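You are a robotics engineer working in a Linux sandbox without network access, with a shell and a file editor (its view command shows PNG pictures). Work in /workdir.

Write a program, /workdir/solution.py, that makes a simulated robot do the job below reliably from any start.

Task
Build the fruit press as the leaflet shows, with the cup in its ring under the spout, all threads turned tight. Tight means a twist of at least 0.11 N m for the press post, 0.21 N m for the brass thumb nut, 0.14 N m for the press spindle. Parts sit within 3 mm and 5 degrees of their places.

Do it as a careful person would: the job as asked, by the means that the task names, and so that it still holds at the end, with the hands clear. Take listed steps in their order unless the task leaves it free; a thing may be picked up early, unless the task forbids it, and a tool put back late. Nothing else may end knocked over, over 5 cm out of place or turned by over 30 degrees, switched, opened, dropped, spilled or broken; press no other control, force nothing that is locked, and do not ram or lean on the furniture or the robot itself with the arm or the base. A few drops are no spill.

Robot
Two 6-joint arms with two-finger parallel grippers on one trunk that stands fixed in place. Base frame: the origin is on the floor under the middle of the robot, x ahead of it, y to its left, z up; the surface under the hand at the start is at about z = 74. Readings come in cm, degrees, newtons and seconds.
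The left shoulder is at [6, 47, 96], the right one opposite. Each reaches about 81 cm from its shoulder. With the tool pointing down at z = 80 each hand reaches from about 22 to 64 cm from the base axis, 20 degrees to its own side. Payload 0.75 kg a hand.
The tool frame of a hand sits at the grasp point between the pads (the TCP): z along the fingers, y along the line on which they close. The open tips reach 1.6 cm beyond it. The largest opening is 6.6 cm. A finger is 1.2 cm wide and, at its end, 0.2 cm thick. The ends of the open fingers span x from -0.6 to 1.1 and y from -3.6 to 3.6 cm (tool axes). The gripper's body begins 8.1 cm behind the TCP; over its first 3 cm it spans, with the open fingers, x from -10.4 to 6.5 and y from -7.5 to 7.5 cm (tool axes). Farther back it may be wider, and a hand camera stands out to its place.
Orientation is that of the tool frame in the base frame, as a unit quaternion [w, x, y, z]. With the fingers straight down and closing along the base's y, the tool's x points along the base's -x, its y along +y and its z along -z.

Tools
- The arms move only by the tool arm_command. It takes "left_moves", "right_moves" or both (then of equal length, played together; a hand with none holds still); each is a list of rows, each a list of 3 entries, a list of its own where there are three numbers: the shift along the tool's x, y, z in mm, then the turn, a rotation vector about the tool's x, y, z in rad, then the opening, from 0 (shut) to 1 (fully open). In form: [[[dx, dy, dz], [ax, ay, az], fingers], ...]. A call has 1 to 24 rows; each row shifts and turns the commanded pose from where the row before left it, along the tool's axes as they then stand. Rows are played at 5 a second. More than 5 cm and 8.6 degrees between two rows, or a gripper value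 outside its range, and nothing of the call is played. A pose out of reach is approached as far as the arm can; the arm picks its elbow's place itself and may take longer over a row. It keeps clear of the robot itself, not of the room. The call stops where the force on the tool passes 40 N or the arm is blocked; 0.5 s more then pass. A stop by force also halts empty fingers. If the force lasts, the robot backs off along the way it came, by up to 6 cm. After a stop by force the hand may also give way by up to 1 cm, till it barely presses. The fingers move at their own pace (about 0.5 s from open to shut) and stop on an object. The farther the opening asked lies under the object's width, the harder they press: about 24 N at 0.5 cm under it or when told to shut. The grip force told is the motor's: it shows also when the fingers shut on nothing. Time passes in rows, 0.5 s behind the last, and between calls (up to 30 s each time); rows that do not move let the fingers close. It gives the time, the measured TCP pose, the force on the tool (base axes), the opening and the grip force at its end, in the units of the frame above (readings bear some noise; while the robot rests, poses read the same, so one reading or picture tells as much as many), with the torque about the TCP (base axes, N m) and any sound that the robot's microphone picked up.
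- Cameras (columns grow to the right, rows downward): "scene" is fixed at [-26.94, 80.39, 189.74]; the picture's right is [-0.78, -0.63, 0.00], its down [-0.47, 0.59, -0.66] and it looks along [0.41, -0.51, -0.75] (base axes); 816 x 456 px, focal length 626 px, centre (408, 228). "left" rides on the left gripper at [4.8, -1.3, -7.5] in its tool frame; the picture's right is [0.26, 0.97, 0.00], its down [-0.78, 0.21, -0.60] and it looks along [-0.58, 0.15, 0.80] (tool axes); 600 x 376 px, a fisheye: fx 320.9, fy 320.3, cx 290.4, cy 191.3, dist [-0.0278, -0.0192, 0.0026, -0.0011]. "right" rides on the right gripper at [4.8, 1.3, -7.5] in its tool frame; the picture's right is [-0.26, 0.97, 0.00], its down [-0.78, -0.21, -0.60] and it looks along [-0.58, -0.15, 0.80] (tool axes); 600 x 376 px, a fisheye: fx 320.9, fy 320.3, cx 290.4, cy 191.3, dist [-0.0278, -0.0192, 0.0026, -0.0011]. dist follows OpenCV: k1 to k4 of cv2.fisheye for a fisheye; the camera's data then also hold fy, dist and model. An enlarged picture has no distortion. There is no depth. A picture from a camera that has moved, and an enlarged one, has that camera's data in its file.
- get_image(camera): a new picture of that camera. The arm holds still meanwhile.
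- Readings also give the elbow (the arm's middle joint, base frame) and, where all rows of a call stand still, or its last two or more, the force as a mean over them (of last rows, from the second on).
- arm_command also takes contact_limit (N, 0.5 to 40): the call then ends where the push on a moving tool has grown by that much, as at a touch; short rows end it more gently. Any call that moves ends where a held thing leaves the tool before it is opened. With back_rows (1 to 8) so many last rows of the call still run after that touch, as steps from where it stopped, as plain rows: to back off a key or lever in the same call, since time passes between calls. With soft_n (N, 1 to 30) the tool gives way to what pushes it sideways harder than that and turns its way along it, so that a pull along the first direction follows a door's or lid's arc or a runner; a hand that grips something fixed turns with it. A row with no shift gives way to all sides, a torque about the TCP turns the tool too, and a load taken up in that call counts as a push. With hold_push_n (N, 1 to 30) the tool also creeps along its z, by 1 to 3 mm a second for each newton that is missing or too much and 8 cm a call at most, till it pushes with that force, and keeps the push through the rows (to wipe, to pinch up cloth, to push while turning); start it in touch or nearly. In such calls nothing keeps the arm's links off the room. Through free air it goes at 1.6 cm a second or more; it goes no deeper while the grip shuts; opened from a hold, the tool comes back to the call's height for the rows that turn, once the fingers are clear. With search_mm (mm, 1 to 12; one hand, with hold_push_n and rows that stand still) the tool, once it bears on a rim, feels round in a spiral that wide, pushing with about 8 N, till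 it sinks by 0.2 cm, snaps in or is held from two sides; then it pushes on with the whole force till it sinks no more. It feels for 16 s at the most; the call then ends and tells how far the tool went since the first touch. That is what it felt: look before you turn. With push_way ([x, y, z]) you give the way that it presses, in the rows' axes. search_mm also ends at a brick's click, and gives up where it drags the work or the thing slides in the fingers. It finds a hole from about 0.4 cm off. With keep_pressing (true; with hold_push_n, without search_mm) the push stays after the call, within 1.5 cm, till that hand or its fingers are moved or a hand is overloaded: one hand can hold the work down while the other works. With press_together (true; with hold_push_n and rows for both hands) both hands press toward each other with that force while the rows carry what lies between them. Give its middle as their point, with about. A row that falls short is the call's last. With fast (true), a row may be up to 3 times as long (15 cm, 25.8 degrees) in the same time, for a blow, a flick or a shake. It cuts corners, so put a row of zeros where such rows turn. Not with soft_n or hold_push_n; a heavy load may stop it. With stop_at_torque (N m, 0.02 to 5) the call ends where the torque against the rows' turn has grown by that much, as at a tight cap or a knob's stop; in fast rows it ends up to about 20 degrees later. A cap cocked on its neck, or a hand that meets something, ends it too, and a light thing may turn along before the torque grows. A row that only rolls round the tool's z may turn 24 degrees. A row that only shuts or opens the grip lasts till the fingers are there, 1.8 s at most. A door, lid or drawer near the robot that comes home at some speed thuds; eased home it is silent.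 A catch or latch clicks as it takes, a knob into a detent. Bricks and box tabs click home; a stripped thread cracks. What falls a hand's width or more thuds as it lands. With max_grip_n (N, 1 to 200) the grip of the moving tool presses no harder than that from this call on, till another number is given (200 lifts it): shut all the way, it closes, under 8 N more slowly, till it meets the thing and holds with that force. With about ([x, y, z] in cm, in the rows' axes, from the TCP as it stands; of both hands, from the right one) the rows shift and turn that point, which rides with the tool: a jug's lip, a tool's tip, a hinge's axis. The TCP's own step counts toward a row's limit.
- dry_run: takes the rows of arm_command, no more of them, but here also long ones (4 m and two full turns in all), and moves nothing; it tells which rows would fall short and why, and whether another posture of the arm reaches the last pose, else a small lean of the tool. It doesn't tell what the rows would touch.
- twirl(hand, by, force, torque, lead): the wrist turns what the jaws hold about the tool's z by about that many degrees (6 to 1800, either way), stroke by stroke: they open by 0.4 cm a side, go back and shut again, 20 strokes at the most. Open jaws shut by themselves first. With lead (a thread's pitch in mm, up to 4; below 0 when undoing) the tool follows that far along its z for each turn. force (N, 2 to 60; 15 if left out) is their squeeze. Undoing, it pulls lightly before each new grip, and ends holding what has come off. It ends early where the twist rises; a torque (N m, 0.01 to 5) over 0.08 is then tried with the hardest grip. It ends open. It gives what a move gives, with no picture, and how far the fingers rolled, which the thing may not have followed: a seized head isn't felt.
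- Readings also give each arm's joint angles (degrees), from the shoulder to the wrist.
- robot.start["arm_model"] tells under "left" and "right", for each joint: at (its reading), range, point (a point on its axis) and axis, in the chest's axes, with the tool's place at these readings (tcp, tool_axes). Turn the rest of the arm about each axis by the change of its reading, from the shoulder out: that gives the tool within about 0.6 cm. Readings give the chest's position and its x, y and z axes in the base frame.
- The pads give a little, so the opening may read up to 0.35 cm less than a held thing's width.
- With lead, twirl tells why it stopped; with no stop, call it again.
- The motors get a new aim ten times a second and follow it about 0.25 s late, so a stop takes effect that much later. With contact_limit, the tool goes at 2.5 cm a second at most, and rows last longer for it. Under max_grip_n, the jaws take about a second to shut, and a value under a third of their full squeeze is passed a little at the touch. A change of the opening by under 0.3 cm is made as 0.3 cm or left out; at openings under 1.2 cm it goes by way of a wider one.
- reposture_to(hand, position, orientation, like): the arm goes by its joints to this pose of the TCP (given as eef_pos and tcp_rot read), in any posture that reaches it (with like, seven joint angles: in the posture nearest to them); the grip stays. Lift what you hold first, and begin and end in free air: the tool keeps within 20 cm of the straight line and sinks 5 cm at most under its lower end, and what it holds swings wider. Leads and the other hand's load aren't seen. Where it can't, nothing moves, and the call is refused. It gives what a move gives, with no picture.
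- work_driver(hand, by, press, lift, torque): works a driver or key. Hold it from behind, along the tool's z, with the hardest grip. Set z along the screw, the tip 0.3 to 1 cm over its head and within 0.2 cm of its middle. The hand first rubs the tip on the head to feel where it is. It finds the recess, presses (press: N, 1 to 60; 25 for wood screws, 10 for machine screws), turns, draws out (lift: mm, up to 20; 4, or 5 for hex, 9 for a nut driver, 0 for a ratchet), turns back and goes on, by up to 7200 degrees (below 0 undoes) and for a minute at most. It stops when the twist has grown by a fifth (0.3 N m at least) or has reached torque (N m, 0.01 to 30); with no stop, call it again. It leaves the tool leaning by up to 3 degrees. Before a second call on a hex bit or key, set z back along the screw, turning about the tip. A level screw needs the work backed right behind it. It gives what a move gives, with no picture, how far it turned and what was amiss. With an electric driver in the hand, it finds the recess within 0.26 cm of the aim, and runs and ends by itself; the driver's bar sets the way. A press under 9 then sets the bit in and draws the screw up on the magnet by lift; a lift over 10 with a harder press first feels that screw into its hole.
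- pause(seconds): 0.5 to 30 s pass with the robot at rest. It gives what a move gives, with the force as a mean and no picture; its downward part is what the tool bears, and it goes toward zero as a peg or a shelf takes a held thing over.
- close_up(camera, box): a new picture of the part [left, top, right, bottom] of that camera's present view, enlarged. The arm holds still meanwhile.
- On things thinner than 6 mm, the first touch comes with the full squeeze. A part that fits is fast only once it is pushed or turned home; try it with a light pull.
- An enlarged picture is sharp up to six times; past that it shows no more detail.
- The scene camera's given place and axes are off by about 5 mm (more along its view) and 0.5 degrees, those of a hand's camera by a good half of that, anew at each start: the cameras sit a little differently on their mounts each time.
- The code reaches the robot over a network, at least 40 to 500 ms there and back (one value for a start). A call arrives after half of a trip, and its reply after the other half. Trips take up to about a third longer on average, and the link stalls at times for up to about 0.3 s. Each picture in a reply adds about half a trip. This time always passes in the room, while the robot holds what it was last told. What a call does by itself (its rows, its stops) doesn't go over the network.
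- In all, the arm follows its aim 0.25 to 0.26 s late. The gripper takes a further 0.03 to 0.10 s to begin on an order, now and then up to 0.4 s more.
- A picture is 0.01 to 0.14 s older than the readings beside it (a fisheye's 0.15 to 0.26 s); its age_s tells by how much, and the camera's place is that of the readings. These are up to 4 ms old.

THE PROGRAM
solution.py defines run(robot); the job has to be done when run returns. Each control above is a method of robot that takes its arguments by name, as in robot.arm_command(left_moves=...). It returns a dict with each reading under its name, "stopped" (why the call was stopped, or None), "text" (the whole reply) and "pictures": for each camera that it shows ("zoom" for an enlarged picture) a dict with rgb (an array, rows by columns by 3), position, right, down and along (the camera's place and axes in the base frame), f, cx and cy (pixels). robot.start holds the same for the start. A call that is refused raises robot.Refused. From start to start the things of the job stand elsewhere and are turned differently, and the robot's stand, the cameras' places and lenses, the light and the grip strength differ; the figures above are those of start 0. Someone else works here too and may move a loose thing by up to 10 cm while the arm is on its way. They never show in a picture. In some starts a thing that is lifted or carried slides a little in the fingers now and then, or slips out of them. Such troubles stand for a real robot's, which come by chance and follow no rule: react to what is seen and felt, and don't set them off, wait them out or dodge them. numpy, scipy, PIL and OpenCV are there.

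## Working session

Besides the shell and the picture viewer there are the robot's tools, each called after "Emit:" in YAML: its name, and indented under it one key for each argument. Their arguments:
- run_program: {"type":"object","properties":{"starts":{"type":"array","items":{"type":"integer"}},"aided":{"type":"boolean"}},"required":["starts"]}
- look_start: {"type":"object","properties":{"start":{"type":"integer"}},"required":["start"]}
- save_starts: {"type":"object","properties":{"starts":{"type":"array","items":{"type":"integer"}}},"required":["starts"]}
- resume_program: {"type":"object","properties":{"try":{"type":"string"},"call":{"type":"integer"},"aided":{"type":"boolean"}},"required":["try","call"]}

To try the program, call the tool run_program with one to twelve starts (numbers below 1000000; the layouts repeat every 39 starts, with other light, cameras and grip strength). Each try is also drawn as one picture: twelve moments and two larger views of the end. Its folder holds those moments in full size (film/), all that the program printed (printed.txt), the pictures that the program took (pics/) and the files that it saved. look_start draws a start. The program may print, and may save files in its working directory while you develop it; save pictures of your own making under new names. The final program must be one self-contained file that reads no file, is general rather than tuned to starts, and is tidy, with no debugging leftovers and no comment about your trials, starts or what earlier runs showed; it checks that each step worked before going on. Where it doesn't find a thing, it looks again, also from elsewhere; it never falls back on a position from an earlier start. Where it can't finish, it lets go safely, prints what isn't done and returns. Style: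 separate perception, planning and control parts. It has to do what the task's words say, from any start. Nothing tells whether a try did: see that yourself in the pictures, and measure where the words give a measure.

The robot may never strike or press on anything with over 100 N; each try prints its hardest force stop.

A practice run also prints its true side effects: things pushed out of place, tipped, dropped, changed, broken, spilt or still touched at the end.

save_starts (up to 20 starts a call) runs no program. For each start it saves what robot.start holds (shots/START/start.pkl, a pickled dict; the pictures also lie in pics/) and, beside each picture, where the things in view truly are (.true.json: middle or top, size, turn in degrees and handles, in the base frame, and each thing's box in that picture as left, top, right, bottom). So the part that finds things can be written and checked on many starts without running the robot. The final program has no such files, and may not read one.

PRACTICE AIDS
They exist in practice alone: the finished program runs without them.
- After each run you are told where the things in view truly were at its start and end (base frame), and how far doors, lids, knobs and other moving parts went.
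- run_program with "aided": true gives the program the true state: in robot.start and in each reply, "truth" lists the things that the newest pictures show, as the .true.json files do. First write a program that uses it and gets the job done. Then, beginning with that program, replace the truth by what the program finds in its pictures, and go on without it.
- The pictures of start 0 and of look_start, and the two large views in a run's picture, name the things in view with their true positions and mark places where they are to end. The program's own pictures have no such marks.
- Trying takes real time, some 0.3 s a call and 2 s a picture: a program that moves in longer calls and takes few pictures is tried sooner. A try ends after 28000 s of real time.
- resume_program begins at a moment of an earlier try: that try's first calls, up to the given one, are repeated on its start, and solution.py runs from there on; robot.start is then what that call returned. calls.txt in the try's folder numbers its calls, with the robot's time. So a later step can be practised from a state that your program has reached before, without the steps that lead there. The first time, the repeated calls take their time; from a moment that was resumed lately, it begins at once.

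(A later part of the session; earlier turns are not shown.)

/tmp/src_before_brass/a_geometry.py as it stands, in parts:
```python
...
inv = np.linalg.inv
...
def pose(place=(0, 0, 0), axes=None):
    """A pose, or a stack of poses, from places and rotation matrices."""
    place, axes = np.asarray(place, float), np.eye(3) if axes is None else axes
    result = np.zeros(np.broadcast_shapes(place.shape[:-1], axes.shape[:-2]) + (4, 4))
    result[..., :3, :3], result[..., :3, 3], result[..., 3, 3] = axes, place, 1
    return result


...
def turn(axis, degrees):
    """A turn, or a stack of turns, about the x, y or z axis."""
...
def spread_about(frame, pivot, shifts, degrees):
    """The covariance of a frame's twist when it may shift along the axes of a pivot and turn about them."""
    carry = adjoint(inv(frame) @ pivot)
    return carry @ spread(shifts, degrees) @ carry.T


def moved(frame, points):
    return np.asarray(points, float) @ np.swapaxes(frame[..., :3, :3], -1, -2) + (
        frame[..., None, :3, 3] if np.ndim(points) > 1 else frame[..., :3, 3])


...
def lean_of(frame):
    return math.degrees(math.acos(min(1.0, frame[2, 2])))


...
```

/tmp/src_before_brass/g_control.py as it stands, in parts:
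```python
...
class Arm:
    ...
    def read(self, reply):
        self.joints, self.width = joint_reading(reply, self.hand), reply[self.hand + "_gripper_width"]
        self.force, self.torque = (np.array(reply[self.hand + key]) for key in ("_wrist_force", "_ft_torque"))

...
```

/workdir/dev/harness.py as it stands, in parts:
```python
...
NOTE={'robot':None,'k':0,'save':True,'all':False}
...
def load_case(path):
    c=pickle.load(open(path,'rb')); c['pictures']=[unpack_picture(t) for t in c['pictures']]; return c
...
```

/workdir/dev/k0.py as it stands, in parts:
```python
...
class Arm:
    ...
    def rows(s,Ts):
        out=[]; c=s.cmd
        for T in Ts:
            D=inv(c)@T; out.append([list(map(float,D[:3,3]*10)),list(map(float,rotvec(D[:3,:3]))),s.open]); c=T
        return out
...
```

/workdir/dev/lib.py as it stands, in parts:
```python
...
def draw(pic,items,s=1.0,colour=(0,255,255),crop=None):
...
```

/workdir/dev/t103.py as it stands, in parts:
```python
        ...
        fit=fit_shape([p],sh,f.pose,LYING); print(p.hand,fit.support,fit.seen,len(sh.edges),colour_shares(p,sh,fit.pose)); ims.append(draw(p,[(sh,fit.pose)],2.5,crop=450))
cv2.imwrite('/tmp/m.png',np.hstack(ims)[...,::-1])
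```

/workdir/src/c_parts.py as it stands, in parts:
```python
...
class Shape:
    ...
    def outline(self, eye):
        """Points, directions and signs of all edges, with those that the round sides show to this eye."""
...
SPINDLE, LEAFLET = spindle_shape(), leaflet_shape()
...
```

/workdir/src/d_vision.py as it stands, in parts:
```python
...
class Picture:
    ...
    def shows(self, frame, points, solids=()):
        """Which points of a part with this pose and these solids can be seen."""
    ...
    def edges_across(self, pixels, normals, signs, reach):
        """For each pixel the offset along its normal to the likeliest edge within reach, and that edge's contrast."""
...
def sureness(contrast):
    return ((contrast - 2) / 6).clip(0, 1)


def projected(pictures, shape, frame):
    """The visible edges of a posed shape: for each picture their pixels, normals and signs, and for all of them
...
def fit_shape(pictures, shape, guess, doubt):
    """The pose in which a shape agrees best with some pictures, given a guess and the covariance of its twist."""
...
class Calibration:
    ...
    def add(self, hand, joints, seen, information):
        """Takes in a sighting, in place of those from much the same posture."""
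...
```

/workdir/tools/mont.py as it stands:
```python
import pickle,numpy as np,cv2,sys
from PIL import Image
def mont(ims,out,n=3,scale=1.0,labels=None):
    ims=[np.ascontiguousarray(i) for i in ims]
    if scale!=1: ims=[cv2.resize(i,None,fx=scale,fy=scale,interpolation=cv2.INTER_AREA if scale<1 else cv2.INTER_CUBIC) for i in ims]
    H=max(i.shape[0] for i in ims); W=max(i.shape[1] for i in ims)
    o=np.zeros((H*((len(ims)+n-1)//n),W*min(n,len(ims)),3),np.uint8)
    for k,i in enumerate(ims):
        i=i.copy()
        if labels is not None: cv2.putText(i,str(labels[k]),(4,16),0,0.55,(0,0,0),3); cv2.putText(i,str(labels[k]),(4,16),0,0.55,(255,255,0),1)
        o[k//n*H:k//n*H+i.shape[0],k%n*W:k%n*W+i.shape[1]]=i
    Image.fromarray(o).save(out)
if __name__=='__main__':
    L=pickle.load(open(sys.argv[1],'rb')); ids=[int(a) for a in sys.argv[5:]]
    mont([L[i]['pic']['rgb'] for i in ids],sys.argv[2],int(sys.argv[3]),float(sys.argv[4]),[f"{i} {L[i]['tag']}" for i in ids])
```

```bash
cd /workdir; sed -n 300,330p src/f_planning.py; cat dev/harness.py; cat dev/e30.py; cat dev/e31.py; cat dev/ed.py; cat dev/t105.py
```

```text
    rests = []
    for frames in free_rests(world, part, chain.stand[:3, 3] * [0, 0 if target else 0.5, 0] + [32, 0, TABLE]):
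        costs = grip_costs(chain, world.obstacles([part]), [grip], frames, LIFT * UP, (RELEASE_GAP,))[0]
        if costs.min() < AWKWARD:
            resting = Part(part.name, part.shape)
            resting.pose = frames[costs.argmin()]
            rests.append((costs.min() + (plan_pick(world, [resting], target).cost if target else 0), resting.pose))
        if len(rests) == 6 or (rests and rests[-1][0] < 3):
            break
    return min(rests, key=lambda rest: rest[0], default=(0, None))[1]


class Sweep(namedtuple("Sweep", "merit hand hold tilt bearings")):
    """How a hand turns a round part: its tilt, and the bearings that it passes in one stroke, clockwise."""

    def tools(self, frames, bearings):
        """The fingers take hold a little higher the more they tilt, as their lower corners dip."""
        height = self.hold.height + np.interp(abs(self.tilt), (35, 50), (0, 0.15))
        return frames @ pinching((0, 0, height), bearings, self.tilt, self.hold.depth)


def nimble(joints):
    """Whether postures are far enough from the ends of the joints' ranges and from a straight elbow or wrist."""
    return (joint_room(joints) > 4) & (joints[..., 2] > 36) & (joints[..., 4] > 18)


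def longest_run(able, joints):
    """The indices of the longest stretch of a round of postures that an arm can pass in one go."""
    runs = [[]]
    for k in np.tile(np.arange(len(able)), 2):
        if not able[k] or np.abs(joints[k] - joints[k - 1]).max() > 15:
"""dev: logging proxy. exec'd after the src modules."""
import pickle,time,os,glob,json
class Logged:
    def __init__(s,robot,base=0):
        s.__dict__.update(_r=robot,calls=[],start=robot.start,Refused=robot.Refused,base=base,t=robot.start.get('t',0),last=robot.start)
    def __getattr__(s,name):
        if name.startswith('_'): raise AttributeError(name)
        f=getattr(s._r,name)
        def call(**kw):
            r=f(**kw); e={k:v for k,v in r.items() if k!='pictures'}
            e['pictures']={c:{**p,'rgb':cv2.imencode('.png',p['rgb'],[cv2.IMWRITE_PNG_COMPRESSION,1])[1]} for c,p in (r.get('pictures') or {}).items()}
            s.calls.append(name); s.t=r.get('t',s.t); s.last=r
            with open('calls.pkl','ab') as o: pickle.dump((name,kw,e),o)
            if r.get('stopped'): print(' STOP',s.n,r['stopped'].split('): ')[-1].replace('the force on the tool passed its limit at','F').replace('the ','')[:22],end='; ')
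            if r.get('heard'): print(' HEARD',s.n,r['heard'],end='; ')
            return r
        return call
    @property
    def n(s): return s.base+len(s.calls)
def read_calls(folder):
    out=[]
    with open(folder+'/calls.pkl','rb') as f:
        while True:
            try: out.append(pickle.load(f))
            except EOFError: return out
def unpack(e): return {**e,'pictures':{c:{**p,'rgb':cv2.imdecode(p['rgb'],1)} for c,p in e['pictures'].items()}}
NOTE={'robot':None,'k':0,'save':True,'all':False}
def note(*words,show=None,quiet=False,**values):
    r=NOTE['robot']; f=lambda v:('%.2f'%v if isinstance(v,float) else str(v.round(2) if isinstance(v,np.ndarray) else v))
    line=f"[{r.n if r else ''}] "+' '.join(map(str,words))+' '+' '.join(k+'='+f(v) for k,v in values.items())
    if show is not None and NOTE['save']:
        NOTE['k']+=1; os.makedirs('show',exist_ok=True); pic=show[0]; im=pic.rgb.copy()
        for shape,frame in zip(show[1::2],show[2::2]):
            P=shape.outline(moved(inv(frame),pic.camera[:3,3]))[0]; P=P[pic.shows(frame,P,shape.solids)]
            for u in pic.pixels(moved(inv(pic.camera)@frame,P)): cv2.circle(im,tuple(np.round(u*16).astype(int).tolist()),14,(0,255,255),-1,cv2.LINE_AA,4)
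        cv2.drawContours(im,cv2.findContours(pic.covered,cv2.RETR_EXTERNAL,cv2.CHAIN_APPROX_SIMPLE)[0],-1,(255,0,255),1)
        cv2.imwrite('show/%04d_%s.jpg'%(r.n if r else NOTE['k'],'_'.join(map(str,words)).replace(' ','')),im[...,::-1],[cv2.IMWRITE_JPEG_QUALITY,88])
    if NOTE['save']:
        with open('notes.txt','a') as o: o.write(line+'\n')
    if NOTE['all']: print(line)
def save_state(job,name):
    r=job.robot
    class P(pickle.Pickler):
        def persistent_id(s,o):
            if o is r: return 'robot'
            if isinstance(o,Zoom): return 'zoom'
            for k,v in globals().items():
                if isinstance(v,Shape) and v is o: return k
            if isinstance(o,Target):
                for k,(_,t) in enumerate(STEPS):
                    if t is o: return k
        def reducer_override(s,o):
            if type(o).__name__ in ('Job','Arm','World','Eyes','Part','Calibration','Chain'): return (dict,(),None,None,iter({**o.__dict__,'__cls':type(o).__name__}.items()))
            if isinstance(o,Picture) and o is not job.eyes.scene: return (type(None),())
            if isinstance(o,Picture): return (dict,(),None,None,iter({'__cls':'Picture',**{k:getattr(o,k) for k in ('stated','focal','centre','size')}}.items()))
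            if isinstance(o,tuple) and hasattr(o,'_fields'): return (dict,([('__nt',type(o).__name__),('v',list(o))],))
            return NotImplemented
    os.makedirs('state',exist_ok=True)
    with open(f'state/{r.n}_{name}.pkl','wb') as f: P(f).dump(job)
def load_state(path,robot):
    class U(pickle.Unpickler):
        def persistent_load(s,k): return STEPS[k][1] if isinstance(k,int) else robot if k=='robot' else Zoom(pickle.load(open('/workdir/shots/0/start.pkl','rb'))['pictures']['left']) if k=='zoom' else globals()[k]
    memo={}
    def fix(o):
        if id(o) in memo: return memo[id(o)]
        if isinstance(o,dict) and '__cls' in o:
            n=memo[id(o)]=object.__new__(globals()[o['__cls']]); n.__dict__.update({k:fix(v) for k,v in o.items() if k!='__cls'}); return n
        if isinstance(o,dict) and '__nt' in o: return globals()[o['__nt']](*map(fix,o['v']))
        if isinstance(o,dict): n=memo[id(o)]={}; n.update({k:fix(v) for k,v in o.items()}); return n
        if isinstance(o,list): n=memo[id(o)]=[]; n.extend(map(fix,o)); return n
        return o
    root=U(open(path,'rb')).load(); return fix(root)
def true_things(reply):
    t=reply['truth']; t=t.get('scene',t) if isinstance(t,dict) else t
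    return t['things'] if isinstance(t,dict) else t
def put_truth(W,things):
    by={}
    for o in things: by.setdefault(o['name'],[]).append(o)
    for name,p in (('basket hoop',W.hoop),('pressing ram',W.ram),('press yoke',W.yoke),('enamel juice cup',W.cup)):
        if name in by: o=by[name][0]; W.put(p,standing(*o['centre'][:2],74,o['yaw']+(0 if name!='basket hoop' else 0)))
    if len(by.get('oak stave',[]))==10: W.put(W.stave_rack,standing(*np.mean([o['centre'] for o in by['oak stave']],0)[:2],74,by['oak stave'][0]['yaw']))
    if 'press post' in by: o=by['press post'][0]; W.put(W.post_rack,standing(*o['centre'][:2],74,o['yaw'])@shift(10.5))
def pack_picture(p):
    d={k:v for k,v in p.__dict__.items() if k not in('light','colours','rgb','covered','loads')}
    return d,cv2.imencode('.png',p.rgb,[cv2.IMWRITE_PNG_COMPRESSION,1])[1],cv2.imencode('.png',p.covered)[1]
def unpack_picture(t):
    p=object.__new__(Picture); p.__dict__.update(t[0]); p.rgb=cv2.imdecode(t[1],1); p.covered=cv2.imdecode(t[2],0)
    p.light=cv2.GaussianBlur((p.rgb/np.float32(128))**np.float32(2.2),(0,0),0.8); return p
def dump_case(tag,pictures,**kw):
    if NOTE['save']:
        os.makedirs('cases',exist_ok=True); r=NOTE['robot']
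        pickle.dump(dict(kw,pictures=[pack_picture(p) for p in pictures]),open('cases/%04d_%s.pkl'%(r.n,tag.replace(' ','')),'wb'))
def load_case(path):
    c=pickle.load(open(path,'rb')); c['pictures']=[unpack_picture(t) for t in c['pictures']]; return c
_measure=Eyes.measure
def _dumping_measure(s,part,pictures,guess,*a,**k):
    out=_measure(s,part,pictures,guess,*a,**k); arm=[x for x in s.arms.values() if x.load is part]
    dump_case(('held_' if arm else 'placed_')+part.name,pictures,guess=guess,args=a,out=out,tool=arm[0].tool if arm else None,press=s.world.press); return out
Eyes.measure=_dumping_measure
class Replay:
    class Refused(Exception): pass
    class End(Exception): pass
    def __init__(s,folder,n): s.log=read_calls(folder); s.n=n; s.last=unpack(s.log[n-1][2]); s.start=s.last
    def __getattr__(s,name):
        if name.startswith('_'): raise AttributeError(name)
        def call(**kw):
            if s.n>=len(s.log) or s.log[s.n][0]!=name: raise s.End(f'{s.n} {name}')
            s.n+=1; s.last=unpack(s.log[s.n-1][2]); return s.last
        return call
def replay(folder,state):
    path=glob.glob(folder+'/state/'+state+'*')[0]
    r=NOTE['robot']=Replay(folder,int(os.path.basename(path).split('_')[0])); return r,load_state(path,r)
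import traceback
def tr(robot,name):
    if 'truth' not in robot.last: return None
    o=[o for o in true_things(robot.last) if o['name']==name]
    return (o[0]['centre'],o[0]['yaw'],o[0]['tilt']) if o else None
_run,_install,_survey=run,Job.install,Job.survey
def _timed(f,name):
    def g(job,*a):
        t=job.robot.t; n=name(*a)
        try: f(job,*a)
        except Exception as e:
            print('\n FAIL',n,job.robot.n,end=' '); save_state(job,'stuck'+n)
            if not isinstance(e,(Stuck,job.robot.Refused)): print(traceback.format_exc()[-1100:])
            raise
        print(n,'%d'%(job.robot.t-t),end='; '); save_state(job,n); note('DONE',n)
    return g
Job.install=_timed(_install,lambda s,t:t.name.replace('stave at ','s').replace(' degrees','').replace(' ',''))
Job.survey=_timed(_survey,lambda:'survey')
def run(robot):
    NOTE['robot']=robot=Logged(robot); t0=time.process_time()
    _run(robot); print('\ncalls',robot.n,'cpu %d'%(time.process_time()-t0))
DROP_LAYOUTS=set(eval(open('/workdir/dev/drop_layouts.txt').read()))
def layout_of(start):
    LAY=pickle.load(open('/workdir/dev/layouts.pkl','rb')); things=true_things(start)
    def d(L): return sum(min(norm(np.subtract(o['centre'],p['centre'])) for p in L) for o in things)
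    return min(LAY,key=lambda s:d(LAY[s]))
DROP={'armed':False,'rng':None,'n':0}
_follow=Arm.follow
def _dropping(arm,path,pace=1.0,free=True,**o):
    if DROP['armed'] and arm.load and free and pace==0.8 and len(path)>6:
        DROP['armed']=False; f=DROP['rng'].uniform(0.08,0.8)
        _follow(arm,path[:max(2,int(f*len(path)))],pace,free); p=arm.load_pose
        note('DROP',arm.load.name,f=f,at=p[:3,3]); DROP['n']=arm.robot.n
        arm.open_to(min(6.6,arm.width+1.0)); arm.open_to(0)
        return _follow(arm,path[int(f*len(path)):],pace,free)
    return _follow(arm,path,pace,free,**o)
def drop_run(robot):
    Arm.follow=_dropping; DROP['rng']=np.random.default_rng(int(abs(robot.start['left_wrist_force'][0])*1000+abs(robot.start['right_wrist_force'][1])*70))
    job=Job(robot); W=job.world
    job.persist(job.wake,attempts=2); job.persist(job.survey,attempts=3)
    def fit(shape,target):
        for part in W.missing: job.find(part,target)
        if not W.seated(target): job.fit_part(shape,target)
    def trial(shape,target):
        for part in W.missing: job.find(part,target)
        arm=next((a for a in job.arms.values() if a.load),None) or job.pick_up(W.supply(shape),target)
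        if DROP['armed']: job.go(arm,arm.chain.joints_for(shift(0,0,0)@pose((*(arm.tool[:2,3]*.5+W.press[:2,3]*.5+[-4,0]),100),arm.tool[:3,:3])))
        job.set_down(arm)
    plan=[(fit,*s) for s in STEPS[:5]]+[(fit,*STEPS[k]) for k in (11,12,13)]+[(trial,*STEPS[k]) for k in (10,14,15,17,18)]
    for work,shape,target in plan:
        if robot.t>2500: break
        DROP['armed']=True; t=robot.t; n=target.name.replace('stave at ','s').replace(' degrees','').replace(' ','')
        try:
            job.persist(work,shape,target,attempts=5); print(n,'%d'%(robot.t-t),end='; '); note('DONE',n)
        except Exception as e:
            print('\n FAIL',n,robot.n,e); note('FAIL',n,e); save_state(job,'stuck'+n); DROP['armed']=False
            if not isinstance(e,Stuck): print(traceback.format_exc()[-700:])
            try: job.persist(job.stand_clear,attempts=2)
            except Exception as e:
                print('no clear',e)
                for a in job.arms.values():
                    if a.load: W.parts.remove(a.load); a.load=None; a.open_to(6)
            for part in list(W.parts):
                if part.last_seen is not None or (part.shape is shape and not part.rack and shape in (STAVE,POST)):
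                    part.last_seen=None
                    W.parts.remove(part)
    job.persist(job.stand_clear,attempts=2)
_full=run
def run(robot):
    if 'truth' in robot.start and layout_of(robot.start) in DROP_LAYOUTS:
        NOTE['robot']=robot=Logged(robot); drop_run(robot); print('\ncalls',robot.n)
    else: _full(robot)
def sub(path,old,new,count=1):
    path='/workdir/src/'+path.removesuffix('.py')+'.py' if '/' not in path else path
    s=open(path).read(); assert s.count(old)>=1,(path,old); assert count!=1 or s.count(old)==1,(path,old,s.count(old)); open(path,'w').write(s.replace(old,new))
def cut(path,first,last,new):
    """replace from marker first up to (not incl.) marker last (None = end)"""
    path='/workdir/src/'+path.removesuffix('.py')+'.py' if '/' not in path else path
    s=open(path).read(); a=s.index(first); b=len(s) if last is None else s.index(last,a); open(path,'w').write(s[:a]+new+s[b:])
exec(open('/workdir/dev/lib.py').read())
import re
N={'stave':'oak stave','hoop':'basket hoop','ram':'pressing ram','yoke':'press yoke','cup':'enamel juice cup','post':'press post','nut':'brass thumb nut','spindle':'press spindle'}
runs=sorted(sum((glob.glob(f'/workdir/runs/{a}_start*') for a in sys.argv[1:]),[])); print(len(runs),'runs')
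for F in runs:
    if not os.path.exists(F+'/notes.txt'): continue
    L=open(F+'/notes.txt').read().split('\n'); C=None
    for i,l in enumerate(L):
        m=re.match(r'\[(\d+)\] trouble the (\w+).* has left the fingers',l)
        if not m: continue
        C=C or read_calls(F); n=int(m[1]); e=C[n-1][2]
        lift=max((int(re.match(r'\[(\d+)',x)[1]) for x in L[:i] if '] closed' in x)); hand=[x.split()[-1] for x in L[:i] if 0]
        h=[k[:-6] for k in C[lift-1][1] if k.endswith('_moves')][0]
        after=[x for x in L[i:] if ' found at' in x or 'DONE' in x][:1]; done=any('DONE' in x for x in L[i:])
        print(F[-13:].strip('s/'),m[2],'calls after grip',n-lift,'dt %.0f'%(e['t']-C[lift-1][2]['t']),'hand z %.0f'%e[h+'_eef_pos'][2],re.sub(r'.*lean=','lean ',after[0]) if after else '', 'OK' if done else 'FAILED')
```

```bash
cd /workdir; export OMP_NUM_THREADS=1 OPENBLAS_NUM_THREADS=1; cat dev/lib.py | head -30; cat dev/survey_lib.py; cat dev/t44.py; cat > dev/t110.py <<'E'
exec(open('/workdir/dev/lib.py').read()); exec(open('/workdir/dev/harness.py').read()); NOTE['save']=False
rng=np.random.default_rng(0); T=[];Fa=[]
seen=set()
for f in sorted(glob.glob('/workdir/runs/04[0-3]_start*/cases/*placed_spindle.pkl')):
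    run=f.split('/')[3]
    if run in seen: continue
    c=load_case(f)
    if lean_of(c['guess'])<40 or len(c['pictures'])<2: continue
    seen.add(run)
    def look(g):
        m=moved(g,SPINDLE.middle)
        for s,d in ((.7,7),(.3,4)):
            fit=fit_shape(c['pictures'],SPINDLE,g,spread_about(g,pose(m),s,d)); g=fit.pose
        return fit
    t=look(c['guess']); m=moved(t.pose,SPINDLE.middle); out=[]
    for yaw,sh in ((180,0),(90,0),(-60,1),(20,4),(0,5),(140,4)):
        a=rng.uniform(0,6.28); g=pose(m+sh*np.array([np.cos(a),np.sin(a),0]))@turn('z',yaw)@pose(-m)@t.pose
        x=look(g); out.append('%.2f/%d'%(x.support,x.seen))
    print(run,'true %.2f/%d'%(t.support,t.seen),out,flush=True)
E
timeout 500 python dev/t110.py
```

```text
"""dev: loads the src modules into one namespace, plus drawing helpers"""
import glob,sys,pickle,json,time
sys.path.insert(0,'/workdir/tools')
for _f in sorted(glob.glob('/workdir/src/*.py')): exec(compile(open(_f).read(),_f,'exec'))
from mont import mont
np.set_printoptions(suppress=True,linewidth=200,precision=2)
def load(s): return pickle.load(open(f'/workdir/shots/{s}/start.pkl','rb'))
def truth(s,cam='scene'): return json.load(open(glob.glob(f'/workdir/shots/{s}/pics/*{cam}.true.json')[0]))
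def draw(pic,items,s=1.0,colour=(0,255,255),crop=None):
    im=cv2.resize(pic.rgb,None,fx=s,fy=s,interpolation=cv2.INTER_CUBIC); allu=[]
    for shape,frame in items:
        P=shape.outline(moved(inv(frame),pic.camera[:3,3]))[0]; P=P[pic.shows(frame,P,shape.solids)]
        for u in (pic.pixels(moved(inv(pic.camera)@frame,P))+0.5)*s-0.5:
            cv2.circle(im,tuple(np.round(u*16).astype(int)),12,colour,-1,cv2.LINE_AA,4); allu.append(u)
    cs,_=cv2.findContours(cv2.resize(pic.covered,None,fx=s,fy=s),cv2.RETR_EXTERNAL,cv2.CHAIN_APPROX_SIMPLE); cv2.drawContours(im,cs,-1,(255,0,255),1)
    if crop and allu:
        c=np.mean([np.min(allu,0),np.max(allu,0)],0); im=cv2.getRectSubPix(im,(crop,crop),tuple(map(float,np.round(c)+.5*(1-crop%2))))
    return im
exec(open('/workdir/dev/harness.py').read())
def run_pictures(folder,cal,upto=10**9):
    out=[]
    for i,(n,kw,e) in enumerate(read_calls(folder)[:upto]):
        if 'left_joint angles' in e: last=e
        if n=='close_up' and kw['camera'] in SIDES:
            h=kw['camera']; p=Picture(unpack(e)['pictures']['zoom']); p.hand,p.joints,p.n,p.reply=h,joint_reading(last,h),i+1,last
            p.camera=cal.chains[h].camera(p.joints); p.robot_solids=[]; p.anchored=None; p.loads=[]
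            for sign in (1,-1): p.cover(moved(inv(cal.chains[h].mount), finger_corners(last[h+'_gripper_width'], sign, (1.7, -4.4, -5.6))), 0.012 * p.focal)
            out.append(p)
    return out

exec(open('/workdir/dev/lib.py').read())
NOTE['save']=False
def survey_pictures(path):
    f=os.path.dirname(os.path.dirname(path)); n=int(os.path.basename(path).split('_')[0]); job=load_state(path,None); W=job.world
    log=read_calls(f); pics=[]; last=None; scene=0
    for i,(name,kw,e) in enumerate(log[:min(n,71)]):
        if 'left_joint angles' in e: last=e
        if name=='close_up':
            h=kw['camera']; scene+=h=='scene'
            if not scene or (h=='scene' and scene==1): continue
            for a in job.arms.values(): a.read(last)
            class R:
                def close_up(s,**k): return unpack(e)
            job.eyes.robot=R()
            if h=='scene': p=job.eyes._from_scene(unpack(e)['pictures']['zoom']); p.anchored=inv(job.eyes.press_in_scene)@p.stated
            else: p=job.eyes.scan(h)
            pics.append(p)
    return job,pics
exec(open('/workdir/dev/lib.py').read())
NOTE['save']=False
# survey detection on recorded surveys (state after survey + its pictures)
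for path in sorted(sum((glob.glob('/workdir/runs/'+a+'/state/*survey*') for a in sys.argv[1:]),[])):
    f=os.path.dirname(os.path.dirname(path)); n=int(os.path.basename(path).split('_')[0]); job=load_state(path,None); W=job.world
    log=read_calls(f); pics=[]; last=None; scene=0
    for i,(name,kw,e) in enumerate(log[:n]):
        if 'left_joint angles' in e: last=e
        if name=='close_up':
            h=kw['camera']; scene+=h=='scene'
            if not scene or (h=='scene' and scene==1): continue
            for a in job.arms.values(): a.read(last)
            class R:
                def close_up(s,**k): return unpack(e)
            job.eyes.robot=R()
            if h=='scene': p=job.eyes._from_scene(unpack(e)['pictures']['zoom']); p.anchored=inv(job.eyes.press_in_scene)@p.stated
            else: p=job.eyes.scan(h)
            pics.append(p)
    was={p.name:p.pose for p in W.loose}; W.surveyed=False; sup={}; t=time.process_time(); out=[]
    def note(*w,**k):
        if w[0]=='search': sup[w[1]]=k['supports'].max()
    for p in W.loose: W.put(p,None)
    for p in W.loose:
        W.put(p,job.eyes.search(p,pics)); q=was[p.name]
        s='%.2f'%sup[p.name]
        if (p.pose is None)!=(q is None): s+='(%s %s)'%(p.name,'NONE' if p.pose is None else 'new')
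        elif q is not None and norm((p.pose-q)[:3,3])>.4: s+='(%s moved %.1f)'%(p.name,norm((p.pose-q)[:3,3]))
        out.append(s)
    print(f[-11:],len(pics),'%.0fs'%(time.process_time()-t),*out,flush=True)
040_start10 true 0.54/225 ['0.22/207', '0.34/155', '0.22/145', '0.19/186', '0.15/182', '0.14/129']
040_start13 true 0.55/217 ['0.30/201', '0.32/161', '0.25/177', '0.23/153', '0.26/138', '0.27/136']
040_start15 true 0.52/224 ['0.21/222', '0.24/233', '0.21/215', '0.19/222', '0.26/226', '0.12/162']
040_start18 true 0.54/225 ['0.24/214', '0.23/217', '0.14/223', '0.23/225', '0.16/215', '0.12/148']
040_start27 true 0.46/219 ['0.38/157', '0.25/160', '0.18/221', '0.21/214', '0.23/190', '0.20/194']
040_start30 true 0.53/215 ['0.22/215', '0.17/181', '0.12/210', '0.17/185', '0.27/98', '0.16/196']
040_start31 true 0.43/221 ['0.22/224', '0.27/207', '0.22/201', '0.20/208', '0.25/93', '0.13/206']
040_start32 true 0.46/224 ['0.17/215', '0.19/206', '0.12/228', '0.16/223', '0.19/139', '0.08/169']
040_start37 true 0.53/224 ['0.17/205', '0.14/221', '0.12/221', '0.19/223', '0.16/172', '0.20/212']
040_start38 true 0.48/223 ['0.23/204', '0.21/207', '0.15/214', '0.19/169', '0.14/191', '0.15/206']
040_start9 true 0.40/230 ['0.25/165', '0.20/194', '0.13/222', '0.16/201', '0.17/192', '0.21/197']
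041_start0 true 0.45/228 ['0.34/180', '0.25/200', '0.22/214', '0.21/189', '0.22/202', '0.19/213']
041_start1 true 0.50/216 ['0.23/228', '0.20/216', '0.28/200', '0.27/187', '0.20/155', '0.24/159']
041_start12 true 0.47/214 ['0.19/220', '0.21/217', '0.14/219', '0.21/158', '0.19/90', '0.12/187']
041_start2 true 0.46/230 ['0.20/218', '0.26/202', '0.15/226', '0.16/208', '0.17/164', '0.09/193']
041_start20 true 0.51/209 ['0.19/221', '0.18/214', '0.13/215', '0.19/211', '0.11/196', '0.14/162']
041_start25 true 0.54/232 ['0.24/235', '0.26/182', '0.16/189', '0.29/195', '0.14/165', '0.24/186']
041_start3 true 0.46/228 ['0.21/213', '0.18/214', '0.13/228', '0.16/229', '0.11/191', '0.19/234']
041_start4 true 0.43/229 ['0.26/134', '0.24/196', '0.17/194', '0.19/203', '0.10/196', '0.28/105']
041_start7 true 0.39/191 ['0.37/95', '0.20/194', '0.30/102', '0.29/77', '0.16/177', '0.33/43']
041_start8 true 0.48/220 ['0.18/233', '0.21/209', '0.12/219', '0.18/200', '0.19/207', '0.11/200']
042_start127 true 0.56/223 ['0.25/214', '0.33/159', '0.27/161', '0.32/137', '0.26/79', '0.30/177']
042_start132 true 0.47/224 ['0.19/220', '0.21/232', '0.14/215', '0.19/220', '0.14/224', '0.23/67']
042_start136 true 0.53/219 ['0.21/231', '0.30/217', '0.16/221', '0.23/210', '0.21/206', '0.20/226']
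042_start141 true 0.51/221 ['0.17/229', '0.20/220', '0.16/220', '0.18/212', '0.17/173', '0.06/185']
042_start146 true 0.55/214 ['0.23/185', '0.33/190', '0.19/206', '0.22/195', '0.21/151', '0.14/140']
042_start150 true 0.56/229 ['0.32/181', '0.26/229', '0.25/151', '0.28/123', '0.19/207', '0.23/228']
042_start152 true 0.50/222 ['0.23/202', '0.28/178', '0.25/219', '0.26/200', '0.25/157', '0.22/154']
043_start156 true 0.53/228 ['0.30/170', '0.21/194', '0.26/189', '0.20/208', '0.19/153', '0.29/133']
043_start162 true 0.57/223 ['0.28/211', '0.23/208', '0.18/223', '0.28/219', '0.25/116', '0.22/205']
043_start166 true 0.52/225 ['0.22/199', '0.35/155', '0.26/186', '0.25/212', '0.36/216', '0.16/193']
043_start167 true 0.50/228 ['0.27/215', '0.29/193', '0.18/220', '0.24/184', '0.22/196', '0.23/216']
043_start168 true 0.47/212 ['0.16/222', '0.21/228', '0.15/214', '0.21/113', '0.12/203', '0.08/172']
043_start173 true 0.51/224 ['0.25/213', '0.26/188', '0.20/210', '0.23/225', '0.26/140', '0.17/169']
043_start175 true 0.44/220 ['0.19/224', '0.22/214', '0.14/222', '0.13/223', '0.18/175', '0.09/219']
043_start180 true 0.44/221 ['0.18/221', '0.22/220', '0.16/216', '0.16/229', '0.14/189', '0.12/198']
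043_start192 true 0.51/233 ['0.23/216', '0.21/224', '0.15/220', '0.19/185', '0.18/160', '0.18/86']
```

```bash
cd /workdir; export OMP_NUM_THREADS=1 OPENBLAS_NUM_THREADS=1; cat > dev/t111.py <<'E'
exec(open('/workdir/dev/lib.py').read()); NOTE['save']=False
seen=set(); rows=[]; ims=[]; keep=[]
for f in sorted(glob.glob('/workdir/runs/04[0-3]_start*/cases/*placed_spindle.pkl')):
    run=f.split('/')[3]
    if run in seen: continue
    c=load_case(f)
    if lean_of(c['guess'])<40 or len(c['pictures'])<2: continue
    seen.add(run); g=c['guess']; m=moved(g,SPINDLE.middle)
    for s,d in ((.7,7),(.3,4)):
        fit=fit_shape(c['pictures'],SPINDLE,g,spread_about(g,pose(m),s,d)); g=fit.pose
    keep.append((f,g))
    for p in c['pictures']:
        pts,ways,signs=SPINDLE.outline(inv(inv(p.camera)@g)[:3,3]); sh=p.shows(g,pts,SPINDLE.solids)
        o,_=projected([p],SPINDLE,g)
        if not o: continue
        off,con=p.edges_across(*o[0][1:],2); ag=np.sqrt(sureness(con))*np.exp(-.5*(off/.8)**2)
        for P,w,a,cc,oo in zip(pts[sh],ways[sh],ag,con,off):
            k=('bar end' if abs(P[0])>4.14 else 'bar side') if abs(P[2]-8.07)<.6 and abs(P[0])>1.3 and (abs(w[0])>.9 or abs(P[0])>4.14) else 'tip' if P[2]<.01 else 'thread' if P[2]<6.89 else 'hub low' if P[2]<6.91 else 'hub top' if P[2]>9.09 else 'hub side'
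            rows.append((k,a,cc,abs(oo)))
    if run[-3:] in ('rt9','rt7','175','162'): ims.append(cv2.resize(draw(c['pictures'][0],[(SPINDLE,g)],1.0),(600,600)))
pickle.dump(keep,open('/workdir/dev/spindle_close.pkl','wb'))
for k in sorted({r[0] for r in rows}):
    a=np.array([r[1:] for r in rows if r[0]==k]); print(k,len(a),a.mean(0),np.median(a,0))
cv2.imwrite('/tmp/m.png',np.vstack([np.hstack(ims[:2]),np.hstack(ims[2:4])])[...,::-1])
E
timeout 500 python dev/t111.py
```

```text
bar end 1000 [ 0.52 23.23  0.91] [ 0.55 18.07  0.72]
bar side 2052 [ 0.6  20.51  0.75] [ 0.71 17.86  0.56]
hub low 941 [ 0.42 16.33  0.94] [0.35 8.01 0.75]
hub side 609 [ 0.58 30.08  0.81] [ 0.64 23.41  0.63]
hub top 708 [ 0.34 20.31  1.08] [0.19 8.67 0.92]
thread 2454 [ 0.49 11.28  0.88] [0.5  8.83 0.71]
tip 446 [ 0.31 13.37  1.1 ] [0.14 4.36 0.92]
```

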